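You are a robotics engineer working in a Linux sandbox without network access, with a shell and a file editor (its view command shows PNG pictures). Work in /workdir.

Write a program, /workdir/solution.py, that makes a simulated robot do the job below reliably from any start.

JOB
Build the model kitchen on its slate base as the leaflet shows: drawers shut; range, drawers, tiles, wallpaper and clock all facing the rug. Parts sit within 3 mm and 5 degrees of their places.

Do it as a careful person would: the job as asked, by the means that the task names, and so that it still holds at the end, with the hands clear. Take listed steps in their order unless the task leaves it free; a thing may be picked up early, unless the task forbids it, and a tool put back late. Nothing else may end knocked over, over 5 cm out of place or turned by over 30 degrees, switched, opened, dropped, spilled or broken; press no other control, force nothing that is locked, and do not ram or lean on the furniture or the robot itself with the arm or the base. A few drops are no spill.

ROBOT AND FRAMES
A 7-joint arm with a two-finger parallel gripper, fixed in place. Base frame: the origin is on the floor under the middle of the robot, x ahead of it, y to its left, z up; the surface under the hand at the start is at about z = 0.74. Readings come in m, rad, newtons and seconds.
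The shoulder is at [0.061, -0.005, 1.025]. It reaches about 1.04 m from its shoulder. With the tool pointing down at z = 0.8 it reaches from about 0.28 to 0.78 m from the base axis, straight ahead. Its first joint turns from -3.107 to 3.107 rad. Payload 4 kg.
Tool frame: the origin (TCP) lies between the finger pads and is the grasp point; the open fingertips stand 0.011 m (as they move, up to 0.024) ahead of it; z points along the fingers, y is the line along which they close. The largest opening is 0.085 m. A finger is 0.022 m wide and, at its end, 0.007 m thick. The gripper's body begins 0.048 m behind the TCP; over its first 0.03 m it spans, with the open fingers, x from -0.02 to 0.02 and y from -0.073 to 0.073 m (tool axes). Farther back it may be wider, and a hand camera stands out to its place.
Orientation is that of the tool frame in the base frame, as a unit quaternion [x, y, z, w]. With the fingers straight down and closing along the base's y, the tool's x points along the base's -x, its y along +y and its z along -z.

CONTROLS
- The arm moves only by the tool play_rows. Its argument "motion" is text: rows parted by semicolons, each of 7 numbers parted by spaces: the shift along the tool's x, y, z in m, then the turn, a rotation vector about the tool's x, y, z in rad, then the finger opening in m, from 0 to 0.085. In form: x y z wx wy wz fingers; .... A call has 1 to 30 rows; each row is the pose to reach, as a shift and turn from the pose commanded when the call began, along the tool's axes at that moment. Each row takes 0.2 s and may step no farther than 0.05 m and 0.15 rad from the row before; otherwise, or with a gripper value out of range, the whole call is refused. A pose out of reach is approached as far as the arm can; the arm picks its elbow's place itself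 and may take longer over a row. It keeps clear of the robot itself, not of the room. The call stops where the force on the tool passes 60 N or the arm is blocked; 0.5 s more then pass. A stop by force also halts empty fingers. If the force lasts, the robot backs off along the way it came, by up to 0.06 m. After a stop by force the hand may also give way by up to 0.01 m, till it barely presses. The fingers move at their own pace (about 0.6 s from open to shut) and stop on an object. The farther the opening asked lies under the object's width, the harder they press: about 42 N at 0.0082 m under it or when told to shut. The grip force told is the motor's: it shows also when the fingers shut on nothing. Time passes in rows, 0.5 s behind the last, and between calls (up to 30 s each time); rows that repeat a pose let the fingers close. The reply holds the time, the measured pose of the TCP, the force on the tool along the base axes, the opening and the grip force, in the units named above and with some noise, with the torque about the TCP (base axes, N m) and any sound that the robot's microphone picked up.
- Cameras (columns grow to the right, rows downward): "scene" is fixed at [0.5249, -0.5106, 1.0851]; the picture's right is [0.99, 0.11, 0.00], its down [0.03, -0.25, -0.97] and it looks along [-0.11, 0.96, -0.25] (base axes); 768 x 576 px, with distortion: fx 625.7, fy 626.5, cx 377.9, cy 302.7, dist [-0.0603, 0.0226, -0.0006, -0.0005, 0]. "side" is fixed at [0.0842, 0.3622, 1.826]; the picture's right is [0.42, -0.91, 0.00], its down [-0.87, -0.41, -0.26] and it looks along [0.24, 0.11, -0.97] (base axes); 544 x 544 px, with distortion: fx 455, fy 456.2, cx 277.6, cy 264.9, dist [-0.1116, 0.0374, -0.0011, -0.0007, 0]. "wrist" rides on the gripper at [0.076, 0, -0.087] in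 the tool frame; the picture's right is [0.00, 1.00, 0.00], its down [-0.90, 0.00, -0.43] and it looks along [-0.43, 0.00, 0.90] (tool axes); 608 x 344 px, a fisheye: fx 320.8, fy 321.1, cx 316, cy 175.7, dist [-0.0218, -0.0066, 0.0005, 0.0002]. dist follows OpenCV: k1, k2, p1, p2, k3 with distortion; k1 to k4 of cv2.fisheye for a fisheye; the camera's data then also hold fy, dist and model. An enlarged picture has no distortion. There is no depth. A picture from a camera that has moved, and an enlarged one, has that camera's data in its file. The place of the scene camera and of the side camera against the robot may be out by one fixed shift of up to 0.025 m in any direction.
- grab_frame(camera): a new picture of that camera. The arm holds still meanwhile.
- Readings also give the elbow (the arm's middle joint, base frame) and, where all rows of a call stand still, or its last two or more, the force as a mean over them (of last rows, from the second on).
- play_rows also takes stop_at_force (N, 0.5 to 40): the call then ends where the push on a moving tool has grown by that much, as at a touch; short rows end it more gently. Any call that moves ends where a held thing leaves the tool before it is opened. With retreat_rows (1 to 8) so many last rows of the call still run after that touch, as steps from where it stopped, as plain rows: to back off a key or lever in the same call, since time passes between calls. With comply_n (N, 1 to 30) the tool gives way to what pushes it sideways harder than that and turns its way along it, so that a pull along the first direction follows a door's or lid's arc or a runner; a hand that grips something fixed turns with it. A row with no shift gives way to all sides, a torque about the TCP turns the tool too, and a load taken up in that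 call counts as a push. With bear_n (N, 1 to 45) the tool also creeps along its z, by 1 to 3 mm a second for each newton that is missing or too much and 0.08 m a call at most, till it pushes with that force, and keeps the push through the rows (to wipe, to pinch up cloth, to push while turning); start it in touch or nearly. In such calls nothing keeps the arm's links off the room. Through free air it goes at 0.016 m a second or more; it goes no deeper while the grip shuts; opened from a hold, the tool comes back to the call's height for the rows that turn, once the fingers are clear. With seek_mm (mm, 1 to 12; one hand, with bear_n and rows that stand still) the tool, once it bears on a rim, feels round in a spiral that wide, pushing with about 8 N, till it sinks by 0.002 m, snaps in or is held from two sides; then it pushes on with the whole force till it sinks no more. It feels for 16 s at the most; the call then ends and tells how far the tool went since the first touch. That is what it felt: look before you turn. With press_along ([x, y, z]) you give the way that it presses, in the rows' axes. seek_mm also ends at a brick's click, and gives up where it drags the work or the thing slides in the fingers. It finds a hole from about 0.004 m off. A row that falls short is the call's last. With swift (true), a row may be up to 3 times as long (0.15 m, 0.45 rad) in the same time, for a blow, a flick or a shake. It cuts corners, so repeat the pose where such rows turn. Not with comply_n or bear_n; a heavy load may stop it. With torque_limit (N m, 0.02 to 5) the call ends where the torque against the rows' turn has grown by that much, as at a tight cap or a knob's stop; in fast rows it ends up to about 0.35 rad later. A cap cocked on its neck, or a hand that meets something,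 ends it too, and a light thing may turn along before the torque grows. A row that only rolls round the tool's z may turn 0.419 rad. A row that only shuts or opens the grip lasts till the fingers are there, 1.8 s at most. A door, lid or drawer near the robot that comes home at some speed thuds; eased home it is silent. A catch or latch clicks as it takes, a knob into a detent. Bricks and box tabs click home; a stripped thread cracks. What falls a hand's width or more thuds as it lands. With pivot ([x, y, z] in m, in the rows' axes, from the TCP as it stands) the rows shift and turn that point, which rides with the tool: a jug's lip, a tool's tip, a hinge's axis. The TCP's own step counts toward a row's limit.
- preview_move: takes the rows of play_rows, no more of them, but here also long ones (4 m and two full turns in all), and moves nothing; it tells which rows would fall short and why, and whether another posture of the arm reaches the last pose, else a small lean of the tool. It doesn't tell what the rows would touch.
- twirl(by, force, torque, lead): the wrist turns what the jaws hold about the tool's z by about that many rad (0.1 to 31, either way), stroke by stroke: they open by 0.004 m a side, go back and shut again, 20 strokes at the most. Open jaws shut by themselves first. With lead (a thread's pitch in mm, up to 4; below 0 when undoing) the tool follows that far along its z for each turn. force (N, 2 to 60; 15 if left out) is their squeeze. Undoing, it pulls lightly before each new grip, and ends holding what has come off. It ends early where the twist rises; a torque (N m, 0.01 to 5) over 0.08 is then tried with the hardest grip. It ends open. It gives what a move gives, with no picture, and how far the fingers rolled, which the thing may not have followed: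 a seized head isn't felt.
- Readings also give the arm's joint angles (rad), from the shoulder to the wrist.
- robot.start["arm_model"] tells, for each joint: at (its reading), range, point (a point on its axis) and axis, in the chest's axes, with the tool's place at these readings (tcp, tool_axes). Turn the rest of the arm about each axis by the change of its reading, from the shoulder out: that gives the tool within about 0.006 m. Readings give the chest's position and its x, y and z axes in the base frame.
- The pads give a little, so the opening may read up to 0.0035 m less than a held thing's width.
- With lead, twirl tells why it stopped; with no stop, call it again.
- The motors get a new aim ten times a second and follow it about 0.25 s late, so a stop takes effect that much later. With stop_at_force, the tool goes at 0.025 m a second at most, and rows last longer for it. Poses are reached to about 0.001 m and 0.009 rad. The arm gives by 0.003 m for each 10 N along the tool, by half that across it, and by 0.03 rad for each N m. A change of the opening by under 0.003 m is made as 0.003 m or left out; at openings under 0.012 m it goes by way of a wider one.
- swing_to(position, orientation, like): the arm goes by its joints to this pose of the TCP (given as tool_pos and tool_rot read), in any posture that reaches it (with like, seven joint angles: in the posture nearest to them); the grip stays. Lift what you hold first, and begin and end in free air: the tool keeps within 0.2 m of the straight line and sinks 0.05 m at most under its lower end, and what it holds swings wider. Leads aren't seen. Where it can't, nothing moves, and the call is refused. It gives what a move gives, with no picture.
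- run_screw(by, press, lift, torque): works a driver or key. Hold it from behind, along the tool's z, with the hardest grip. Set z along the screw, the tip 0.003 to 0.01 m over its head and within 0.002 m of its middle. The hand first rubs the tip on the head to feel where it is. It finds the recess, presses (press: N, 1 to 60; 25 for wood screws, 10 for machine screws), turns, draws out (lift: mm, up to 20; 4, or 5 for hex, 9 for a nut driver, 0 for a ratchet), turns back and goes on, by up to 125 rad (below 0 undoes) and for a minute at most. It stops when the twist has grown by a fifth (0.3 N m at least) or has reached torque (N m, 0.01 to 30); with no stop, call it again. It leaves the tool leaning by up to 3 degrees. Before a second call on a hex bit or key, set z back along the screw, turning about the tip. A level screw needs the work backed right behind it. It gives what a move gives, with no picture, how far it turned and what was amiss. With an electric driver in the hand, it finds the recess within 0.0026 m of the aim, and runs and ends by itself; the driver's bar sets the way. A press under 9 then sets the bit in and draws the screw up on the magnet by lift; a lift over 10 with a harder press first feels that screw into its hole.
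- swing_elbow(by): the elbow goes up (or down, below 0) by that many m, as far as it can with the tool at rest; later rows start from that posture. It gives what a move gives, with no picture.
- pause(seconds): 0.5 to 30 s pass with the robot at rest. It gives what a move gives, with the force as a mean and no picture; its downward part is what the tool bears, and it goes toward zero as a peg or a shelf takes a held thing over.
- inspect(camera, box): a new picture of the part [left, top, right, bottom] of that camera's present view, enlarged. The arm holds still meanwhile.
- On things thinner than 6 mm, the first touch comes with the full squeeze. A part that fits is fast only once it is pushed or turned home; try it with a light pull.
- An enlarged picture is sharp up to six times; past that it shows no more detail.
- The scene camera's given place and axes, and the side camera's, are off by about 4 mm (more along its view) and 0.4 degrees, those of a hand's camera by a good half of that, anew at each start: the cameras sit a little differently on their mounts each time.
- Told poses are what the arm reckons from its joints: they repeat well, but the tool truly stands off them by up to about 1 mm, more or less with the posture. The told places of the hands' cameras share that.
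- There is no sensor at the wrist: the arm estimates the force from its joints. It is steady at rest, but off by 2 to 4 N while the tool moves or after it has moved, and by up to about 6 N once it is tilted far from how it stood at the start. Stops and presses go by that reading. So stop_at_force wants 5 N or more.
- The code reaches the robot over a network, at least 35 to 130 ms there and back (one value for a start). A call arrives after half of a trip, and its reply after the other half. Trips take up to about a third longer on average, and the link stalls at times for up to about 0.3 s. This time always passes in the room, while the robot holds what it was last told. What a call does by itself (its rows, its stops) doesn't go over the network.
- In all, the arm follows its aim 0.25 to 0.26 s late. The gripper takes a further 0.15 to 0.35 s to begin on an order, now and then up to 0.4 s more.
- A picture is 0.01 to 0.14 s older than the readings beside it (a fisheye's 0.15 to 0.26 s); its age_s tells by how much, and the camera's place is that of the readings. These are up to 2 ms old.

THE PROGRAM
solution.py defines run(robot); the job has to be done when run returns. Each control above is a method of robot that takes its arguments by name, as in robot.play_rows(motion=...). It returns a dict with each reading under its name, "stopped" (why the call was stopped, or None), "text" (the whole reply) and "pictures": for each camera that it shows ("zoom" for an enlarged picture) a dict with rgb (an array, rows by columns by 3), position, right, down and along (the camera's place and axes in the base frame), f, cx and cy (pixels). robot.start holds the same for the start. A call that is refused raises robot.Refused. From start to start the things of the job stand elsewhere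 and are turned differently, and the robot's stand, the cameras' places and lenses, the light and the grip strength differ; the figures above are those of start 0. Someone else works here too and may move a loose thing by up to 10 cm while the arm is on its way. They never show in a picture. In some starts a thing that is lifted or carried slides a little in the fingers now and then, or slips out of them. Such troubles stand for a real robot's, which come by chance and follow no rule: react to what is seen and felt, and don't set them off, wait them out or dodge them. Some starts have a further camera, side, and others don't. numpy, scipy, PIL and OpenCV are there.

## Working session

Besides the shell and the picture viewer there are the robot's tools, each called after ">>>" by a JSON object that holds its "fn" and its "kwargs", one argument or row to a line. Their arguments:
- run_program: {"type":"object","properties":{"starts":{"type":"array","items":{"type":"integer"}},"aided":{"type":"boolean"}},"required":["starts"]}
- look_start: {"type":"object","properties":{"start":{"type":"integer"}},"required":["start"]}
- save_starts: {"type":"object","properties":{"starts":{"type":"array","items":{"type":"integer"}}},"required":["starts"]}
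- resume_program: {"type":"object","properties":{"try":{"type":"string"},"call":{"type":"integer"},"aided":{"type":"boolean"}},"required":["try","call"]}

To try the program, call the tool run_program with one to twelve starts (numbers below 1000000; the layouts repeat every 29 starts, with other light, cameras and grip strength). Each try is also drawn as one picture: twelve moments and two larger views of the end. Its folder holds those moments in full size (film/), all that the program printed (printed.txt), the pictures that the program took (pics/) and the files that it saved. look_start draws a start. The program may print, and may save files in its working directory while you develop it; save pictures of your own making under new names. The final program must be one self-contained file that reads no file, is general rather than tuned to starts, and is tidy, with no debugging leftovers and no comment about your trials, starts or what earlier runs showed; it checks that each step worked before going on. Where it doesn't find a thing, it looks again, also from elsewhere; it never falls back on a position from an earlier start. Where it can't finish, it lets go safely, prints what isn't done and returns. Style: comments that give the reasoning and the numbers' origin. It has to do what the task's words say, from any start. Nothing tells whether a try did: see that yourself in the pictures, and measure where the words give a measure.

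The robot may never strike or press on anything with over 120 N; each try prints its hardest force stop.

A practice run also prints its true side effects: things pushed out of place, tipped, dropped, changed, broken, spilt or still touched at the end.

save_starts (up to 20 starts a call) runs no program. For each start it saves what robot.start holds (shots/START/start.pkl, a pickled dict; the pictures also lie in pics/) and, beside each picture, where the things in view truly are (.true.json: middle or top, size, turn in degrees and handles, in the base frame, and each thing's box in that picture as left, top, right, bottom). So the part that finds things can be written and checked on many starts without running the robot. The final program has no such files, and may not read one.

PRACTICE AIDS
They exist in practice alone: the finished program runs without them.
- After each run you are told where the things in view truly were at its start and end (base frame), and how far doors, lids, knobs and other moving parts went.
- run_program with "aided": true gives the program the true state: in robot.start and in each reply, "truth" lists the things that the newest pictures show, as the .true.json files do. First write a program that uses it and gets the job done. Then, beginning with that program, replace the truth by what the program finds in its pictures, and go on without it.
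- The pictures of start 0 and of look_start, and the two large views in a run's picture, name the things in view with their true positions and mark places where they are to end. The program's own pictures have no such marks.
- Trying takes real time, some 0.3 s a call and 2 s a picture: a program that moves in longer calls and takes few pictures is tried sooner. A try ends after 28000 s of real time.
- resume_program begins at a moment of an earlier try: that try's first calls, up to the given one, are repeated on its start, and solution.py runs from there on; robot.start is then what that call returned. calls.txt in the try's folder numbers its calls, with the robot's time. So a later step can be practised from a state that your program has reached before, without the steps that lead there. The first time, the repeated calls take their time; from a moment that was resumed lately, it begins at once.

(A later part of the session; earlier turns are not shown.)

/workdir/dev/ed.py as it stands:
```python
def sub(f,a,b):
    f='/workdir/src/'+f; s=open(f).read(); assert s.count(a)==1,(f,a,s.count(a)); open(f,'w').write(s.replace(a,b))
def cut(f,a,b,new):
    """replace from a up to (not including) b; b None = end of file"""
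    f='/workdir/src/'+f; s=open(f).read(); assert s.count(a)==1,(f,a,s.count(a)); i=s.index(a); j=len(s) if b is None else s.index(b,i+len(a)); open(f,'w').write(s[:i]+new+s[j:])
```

```bash
cd /workdir; wc -l src/*.py; cat /tmp/e7.py
```

```text
[03:30] Run 045 (8 starts ALL run in parallel, 50 min; 2 cut off in take_stock - memory suspected, 3 GB). 8,11,2,3,13 complete; 6 failed (false 'mantel did not stay').
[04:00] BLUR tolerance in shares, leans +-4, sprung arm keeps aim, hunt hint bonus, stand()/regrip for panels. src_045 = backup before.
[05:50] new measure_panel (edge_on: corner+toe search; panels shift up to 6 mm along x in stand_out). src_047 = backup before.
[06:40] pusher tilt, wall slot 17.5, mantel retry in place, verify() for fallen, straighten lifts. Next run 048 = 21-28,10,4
   182 src/a_geom.py
   161 src/b_arm.py
   313 src/c_view.py
   159 src/d_parts.py
   218 src/e_world.py
   143 src/f_find.py
   320 src/g_scout.py
   124 src/h_grasp.py
   352 src/i_hand.py
   204 src/j_build.py
   413 src/k_panel.py
   316 src/l_job.py
    15 src/m_run.py
  2920 total
exec(open('/workdir/dev/ed.py').read())
sub('k_panel.py','''        for aside in (0, 0.7 * MM, -0.7 * MM):  # the groove finds the panel's bevelled top from 0.8 mm off
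            self.approach(place, np.eye(4), [EZ * (place.sink + height) + front * 0.022 for height in (0.025, 0.008)])
''','''        # The groove finds the panel's top from 0.5 mm off, and the arm lands no better than that.
        for aside in np.array([0.3, 0.7, 0.3, -0.1, 1.0, -0.4]) * MM:
            self.approach(place, np.eye(4), [EZ * (place.sink + height) + front * 0.028 for height in (0.025, 0.008)])
''')
sub('i_hand.py','''            rival = max((refine(thing.shape, U, views, reaches, slack, others, blur=BLUR) for U in rivals), key=lambda fit: fit.share)
''','''            fits = [refine(thing.shape, U, views, reaches, slack, others, blur=BLUR) for U in rivals]
            rival = max(fits, key=lambda fit: fit.share)
''')
```

```bash
cd /workdir; cat src/l_job.py src/m_run.py
```

```text
# ---------------------------------------------------------------- the whole job

TRIES = 10  # for one place, counting the moves that put a fallen part right


class Builder(PanelFitter):
    """Builds the kitchen, one place after the other, and puts right what goes wrong on the way."""

    def __init__(self, robot):
        super().__init__(robot)
        self.lost = []  # what has got away and is still to be found
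        self.swung = None  # while the rack is swung forward: by which end, and its heading before

    def next_place(self):
        return next((number for number in range(len(PLACES)) if not self.part_at(number)), None)

    def behind_rack(self, thing):
        x, y, _ = apply(inv(self.world.all(RACK)[0].T), thing.centre)
        return abs(x) < 0.2 and y > 0.05 and bool(self.loose(WALL))

    def pull_rack(self, thing):
        """Swings the rack forward, so that the leaning hand gets to a part behind it."""
        group, options, choice = self.rack_group(), grasps(thing.kind, [thing.T[2, :3]], SKEWS), None
        movable = [other for other in self.loose(*PINCHES) if other is not thing]
        side = 1 if apply(inv(group[0].T), thing.centre + 0.1 * unit(SHOULDER - thing.centre))[0] > 0 else -1
        for angle in np.array([12, 18, 24]) * DEG:
            swept = [(part.shape, self.swing(side, s * angle) @ part.T) for part in group for s in (0, 0.33, 0.67, 1)]
            if self.world.clearance(swept[3::4], 2 * MM, group + movable) < 2 * MM:
                break
            choice, self.reserved = angle, swept
            if feasible(self.world.supposing(group, self.swing(side, 0.7 * angle)), thing, thing.T, options):
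                break
        if choice is None:
            raise Trouble("no room to move the rack")
        for other in movable:
            if min(gap(*body, *other.body, 5 * MM) for body in self.reserved) < 4 * MM:
                self.clear_away(other)
        heading = yaw_of(group[0].T)
        self.swing_rack(side, choice)
        self.swung = side, heading

    def return_rack(self, kind):
        """Swings the rack back once no part of that kind is behind it. If that cannot be done, it is still within its limits."""
        if not self.swung or self.held or kind is not WALL and any(map(self.behind_rack, self.loose(kind))):
            return
        (side, heading), self.swung, self.reserved = self.swung, None, []
        angle = side * wrap(yaw_of(self.world.all(RACK)[0].T) - heading)
        if abs(angle) > 4 * DEG and self.rack_hook(side, angle):
            self.swing_rack(side, angle)

    def clear_away(self, thing):
        self.study(thing)
        if not self.stage(thing):
            self.nudge(thing)

    def blocker(self, thing, X, possible):
        """Another loose part near X that has to go to make something possible, if there is one."""
        near = sorted((other for other in self.loose(*PINCHES) if other is not thing), key=lambda other: np.linalg.norm(other.centre - X))[:4]
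        count = next((k for k in range(len(near) + 1) if possible(self.world.supposing(near[:k]))), 0)
        return near[count - 1] if count else None

    def make_way(self, thing, place):
        """Does one thing towards getting a part to its place, where no single grasp does that."""
        spots, options = self.free_spots(thing, thing.kind.upright)[:1], grasps(thing.kind, [thing.T[2, :3]])
        other = self.blocker(thing, self.target(place)[:3, 3], lambda world: all(self.plan_for(thing, T, place, world) for T in spots))
        if not other and self.stage(thing, place):
            return
        other = other or self.blocker(thing, thing.centre, lambda world: feasible(world, thing, thing.T, options))
        if other:
            self.clear_away(other)
        elif self.behind_rack(thing) and not self.swung:
            self.pull_rack(thing)
        else:
            self.nudge(thing)

    def fetch(self, place):
        """Takes a loose part for that place, with a grasp that suits the place too."""
        loose = self.loose(place.kind)
        plans = [self.plan_for(thing, thing.T, place) for thing in loose]
        costs = [plan.cost if plan else 9 + polar(thing.T)[1] for plan, thing in zip(plans, loose)]
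        # What has fallen onto the base is in the way there.
        thing = loose[np.argmin([cost - 20 * self.on_base(thing) for cost, thing in zip(costs, loose)])]
        for _ in range(6):
            self.study(thing)
            plan = self.plan_for(thing, thing.T, place)
            if plan:
                log("plan", thing.kind.name, round(plan.cost, 2), plan.grasp.G[:3, 3] / MM, plan.grasp.G[:3, 2], plan.opening, plan.release)  # DEV
                self.take(thing, plan)
                return plan
            self.make_way(thing, place)
            self.return_rack(place.kind)
        raise Trouble(f"no way to take the {thing.kind.name}")

    def in_place(self, thing, T):
        return any(np.less(apart(U @ pose(thing.shape.middle), T @ pose(thing.shape.middle)), NEAR_ENOUGH).all()
                   for U in (alike(thing.kind, thing.T) if thing.kind.turns != ROUND else [thing.T @ spin(EZ * yaw_of(inv(thing.T) @ T))]))

    def adopt(self, place):
        """A loose part that has come to rest in that place by itself, or a drawer that only needs shutting."""
        for thing in self.loose(place.kind):
            out = -(inv(self.target(place)) @ thing.T)[1, 3] * (place.kind is DRAWER)
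            if -2 * MM < out < 0.035 and self.in_place(thing, self.target(place) @ flat(0, -out, 0)):
                if out > MM:
                    poses = [thing.T @ pose(DRAWER_FRONT + (0, -0.03, 0.035), turn(EZ * way) @ DOWN) for way in (np.pi / 2, -np.pi / 2)]
                    self.arm.grip = PUSHING_GAP
                    self.go(max(poses, key=lambda T: self.fits_hand([T], PUSHING_GAP)))
                    self.push_shut(thing, place)
                return thing
        return None

    def build(self, number):
        place = PLACES[number]
        log(f"=== {number} {place.kind.name}")  # DEV
        self.return_rack(place.kind)
        thing = self.adopt(place)
        log("adopted") if thing else None  # DEV
        if not thing and place.kind in IN_RACK:
            thing = self.held or self.fetch_panel(place)
            self.slot_in(place)
        elif not thing:
            plan, thing = self.fetch(place), self.held
            {DRAWER: self.slide_in, MANTEL: self.cap}.get(place.kind, self.seat)(place, plan)
        thing.place = number
        D = inv(self.base.T @ place.T) @ thing.T  # DEV
        log(f"BUILT {number} {place.kind.name}", D[:3, 3] / MM, round(yaw_of(D) / DEG, 1))  # DEV

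    def straighten(self, thing):
        """A panel can stay leaning in its slot. Gripping it, or the mantel on it, sets it upright."""
        T = self.base.T @ PLACES[thing.place].T
        if thing.kind is MANTEL:
            options = [(grasp.G, grasp.width) for grasp in grasps(MANTEL, [EZ], pinches=[(EY, box(12, 28, -9.9, 9.9, 5, 17.3))])]
        else:
            options = [(moved(G, EX * -G[0, 3] * inward), width) for inward in (1, 0) for side in (1, -1)
                       for G, width in [panel_grasp(thing.kind, side, 0.016)]]
        for G, width in options:
            if self.fits_hand([T @ G, moved(T @ G, EZ * 0.05)], width + 0.016, thing):
                log("straighten", thing.kind.name)  # DEV
                self.arm.grip = width + 0.016
                self.go(moved(T @ G, EZ * 0.05))
                self.enter(T @ G, stop_at_force=TOUCH)
                self.arm.set_grip(width - SQUEEZE)
                if thing.kind is WALL:  # lifted a little, its foot comes free of what it has stuck on
                    self.move([moved(self.arm.aim, EZ * z) for z in (0.004, -0.001)], stride=0.002, pressing=True)
                    self.arm.pause()
                    log("  reseated", self.arm.force)  # DEV
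                self.arm.set_grip(width + SLACK_GRIP)
                self.arm.pause()
                self.arm.set_grip(width + 0.016)
                self.back_out()
                return self.shift(self.part_at(PLACES[thing.place].on) if thing.kind is MANTEL else thing,
                                  self.base.T @ PLACES[PLACES[thing.place].on].T if thing.kind is MANTEL else T)
        raise Trouble(f"no way to set the {thing.kind.name} upright")

    def survey(self):
        """Measures the model afresh from several sides. A part that is not in its place counts as loose again."""
        self.arm.tag = "survey"  # DEV
        self.arm.grip, built = WIDE_OPEN, self.built()
        spots = [(x, 0.01, 0.04) for x in (-0.085, 0, 0.085)] + [(x, 0.045, 0.14) for x in (0.06, -0.06)] * (not self.loose(TILES))
        for again in (False, True):
            views = self.looks((around(apply(self.base.T, spot), 0.04), 0.24, self.base.T[:3, :3] @ (side, -0.7, 1), 0.085, [self.base, *built])
                               for spot in spots for side in (-0.45, 0.45))
            self.shift(self.base, self.fit(self.base, views, reaches=(5, 4, 3) + CLOSE_FIT).T)
            fits = [self.fit_model([view], (4, 3) + CLOSE_FIT) for view in views]
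            if np.average([fit.share for fit in fits], weights=[fit.length + 1e-6 for fit in fits]) > SEEN:
                break
            if again:
                raise Trouble("the base does not show")
            self.find_group([self.base, *built])
        # The arm's own error differs from one posture to the next, so each view is shifted until it agrees on the base.
        for view, fit in zip(views, fits):
            if fit.share > SEEN and fit.length > 0.3 and apart(fit.T, self.base.T)[0] < 3.5 * MM:
                view.told = self.base.T @ inv(fit.T) @ view.told
        for thing in built:
            if thing.kind in (MANTEL, *IN_RACK):  # these can lean, and take along what is on them
                fit = self.fit(thing, views, reaches=(5, 4, 3) + CLOSE_FIT)
                if fit.share > SEEN and fit.length > 0.4:
                    self.shift(thing, fit.T)
        for thing in built[::-1]:
            # What carries a part that is in its place is in its own too, and is mostly hidden.
            if not any(PLACES[other.place].on == thing.place for other in self.built()):
                self.audit(thing, views)

    def audit(self, thing, views):
        """Keeps a part as built unless the pictures clearly show it elsewhere, or nowhere."""
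        place, others, turning = PLACES[thing.place], self.world.bodies(thing), thing.kind.turns != ROUND
        home = refine(thing.shape, thing.T, views, (1.5, 1, 0.8, 0.8), (0.5 * MM,) * 3 + (0.01, 0.01, 0.01 * turning), others, blur=BLUR)
        fits = [self.fit(thing, views, reaches=(6, 4, 3) + CLOSE_FIT)]
        if thing.kind is CLOCK:
            fits += [self.fit(thing, views, thing.T @ spin(EZ * np.pi))]
        if thing.kind is not DRAWER:  # it may stand on its peg
            slack = (2 * MM,) * 3 + (0.08, 0.08, 0.06 * turning)
            fits += [refine(thing.shape, moved(thing.T, EZ * place.sink), views, (3,) + CLOSE_FIT, slack, others, blur=BLUR)]
        best = max(fits, key=lambda fit: fit.share)
        D, F = (inv(self.base.T @ place.T) @ T for T in (home.T, best.T))  # DEV
        log(f"  audit {thing.place} {thing.kind.name[:5]} {home.share:.2f} {home.length / MM:.0f}", D[:3, 3] / MM, turn_of(D) / DEG, f"best {best.share:.2f}", F[:3, 3] / MM, turn_of(F) / DEG)  # DEV
        if home.length < 0.1 or home.share > max(best.share - 0.15, 0.35):
            return
        if best.share < SEEN:
            log("AUDIT gone", thing.kind.name)  # DEV
            thing.place = None
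            self.lost.append(Lost(thing, "is not in its place", True))
        elif not self.in_place(Thing(thing.kind, best.T), self.target(place)):
            log("AUDIT loose", thing.kind.name)  # DEV
            thing.T, thing.place = best.T, None

    def leaning(self):
        """The built parts that stand on or in a slot and lean out of their places."""
        return [thing for thing in self.world.things if thing.kind in (MANTEL, WALL) and thing.place is not None
                and abs(apply(inv(self.base.T @ PLACES[thing.place].T), thing.centre)[1]) > 1.5 * MM]

    def free_hand(self):
        """Gets the hand empty and clear of the things. A panel stays in it, as it cannot be put aside."""
        self.arm.pause()
        if self.held and not self.holding():
            self.held.T = self.arm.tool @ self.hold
            log("DROPPED", self.held.kind.name, "at", apply(inv(self.base.T), self.held.centre) / MM)  # DEV
            self.lost.append(Lost(self.held, "fell", True))
            self.held = None
        if not self.held and self.arm.opening > self.arm.grip + 3 * MM:
            self.arm.set_grip(self.arm.opening + 8 * MM)
        self.back_out()
        if self.held and self.nipped:  # it is back in its slot
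            self.release(self.arm.opening + PANEL_ROOM)
            self.move([self.arm.aim @ pose(EZ * -0.06)])
        self.nipped = False
        if self.held and self.held.kind in IN_RACK:
            return self.move([moved(self.arm.aim, EZ * 0.01)])
        if self.held:
            self.put_aside()
        self.move([moved(self.arm.aim, EZ * max(self.floor + 0.03 - self.arm.aim[2, 3], 0))])
        self.arm.set_grip(WIDE_OPEN)

    def let_go(self):
        """Leaves the hand empty, open and high above the table, whatever has gone before."""
        if self.holding():
            try:
                self.back_out()
                self.put_aside()
            except Trouble:
                if self.held:  # wherever it is, it is lowered until it rests on something
                    self.arm.follow([moved(self.arm.aim, EZ * (TABLE - lowest(self.load_at(self.arm.aim))))], 0.004, stop_at_force=TOUCH)
                    self.release(self.arm.opening + 8 * MM)
        self.held = None
        self.back_out()
        higher = [moved(self.arm.aim, EZ * rise) for rise in np.arange(0.01, TALLEST + 0.04 - self.arm.aim[2, 3], 0.01)]
        self.move(list(itertools.takewhile(lambda T: joints(T) is not None, higher))[-1:])
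        self.arm.set_grip(WIDE_OPEN)

    def find_panel(self, panel):
        """A panel that has got away may still stand in the base or the rack, and have been moved with that."""
        place = next(place for place in PLACES if place.kind is panel.kind)
        rack = self.world.all(RACK)[0]
        self.world.things = [thing for thing in self.world.things if thing is not panel] + [panel]
        if apart(panel.T, self.target(place))[0] < 0.03:
            self.survey()
            fit = self.fit_slotted(panel, place, self.slant_views(panel))
        elif apart(panel.T, rack.T @ IN_RACK[panel.kind])[0] < 0.05:
            panel.T = rack.T @ IN_RACK[panel.kind]
            self.find_group(self.rack_group())
            fit = self.fit(panel, self.slant_views(panel), reaches=(8, 6, 5, 4, 3) + CLOSE_FIT)
        else:
            fit = Fit(panel.T, 0, 0)
        if fit.share > SEEN:
            panel.T = fit.T
        else:
            self.world.things.remove(panel)
            self.find_again(panel, True)

    def recover(self):
        self.arm.tag = "recover"  # DEV
        self.free_hand()
        while self.lost and not self.held:
            thing, fallen = self.lost[0].thing, self.lost[0].fallen
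            if thing is self.base or thing.place is not None:
                self.survey()
            elif thing.kind in IN_RACK:
                self.find_panel(thing)
            else:
                self.world.things = [other for other in self.world.things if other is not thing]
                self.find_again(thing, fallen)
            self.lost.pop(0)

    def build_all(self):
        """Goes on until a survey finds every part in its place. There is one before the wall too, which bars the way to the rest."""
        failures, troubled, surveyed = collections.Counter(), False, False
        while True:
            number = self.next_place()
            try:
                if troubled or self.lost:
                    self.recover()
                    if failures[number] in (3, 7) and not self.held:  # the fault may lie with what is built
                        self.survey()
                    troubled = False
                elif number in (None, len(PLACES) - 1) and not surveyed and not self.held:
                    self.survey()
                    surveyed = not self.lost
                elif number in (None, len(PLACES) - 1) and self.leaning() and failures["leaning"] < 4 and not self.held:
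                    failures["leaning"] += 1
                    self.straighten(self.leaning()[0])
                    surveyed = False
                elif number is None:
                    return
                else:
                    failures[number] += 1
                    self.build(number)
                    checkpoint(self, str(number))  # DEV
                    surveyed = False
            except Trouble as trouble:
                log("TROUBLE", trouble)  # DEV
                failures[number] += troubled or number is None
                self.lost += [trouble] * isinstance(trouble, Lost)
                troubled = True
                if failures[number] > TRIES:
                    raise


def run(robot):
    builder = Builder(robot)
    try:
        builder.take_stock()
        builder.build_all()
        print("The kitchen is built, and all its parts were measured in their places.")
    except (Trouble, robot.Refused) as trouble:
        undone = [place.kind.name for number, place in enumerate(PLACES) if not builder.part_at(number)]
        print(f"Not finished: {trouble}. Not built in: {', '.join(undone) or 'nothing, but the last check failed'}.")
    try:
        builder.let_go()
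    except (Trouble, robot.Refused) as trouble:
        print(f"The hand could not be taken clear: {trouble}.")
```

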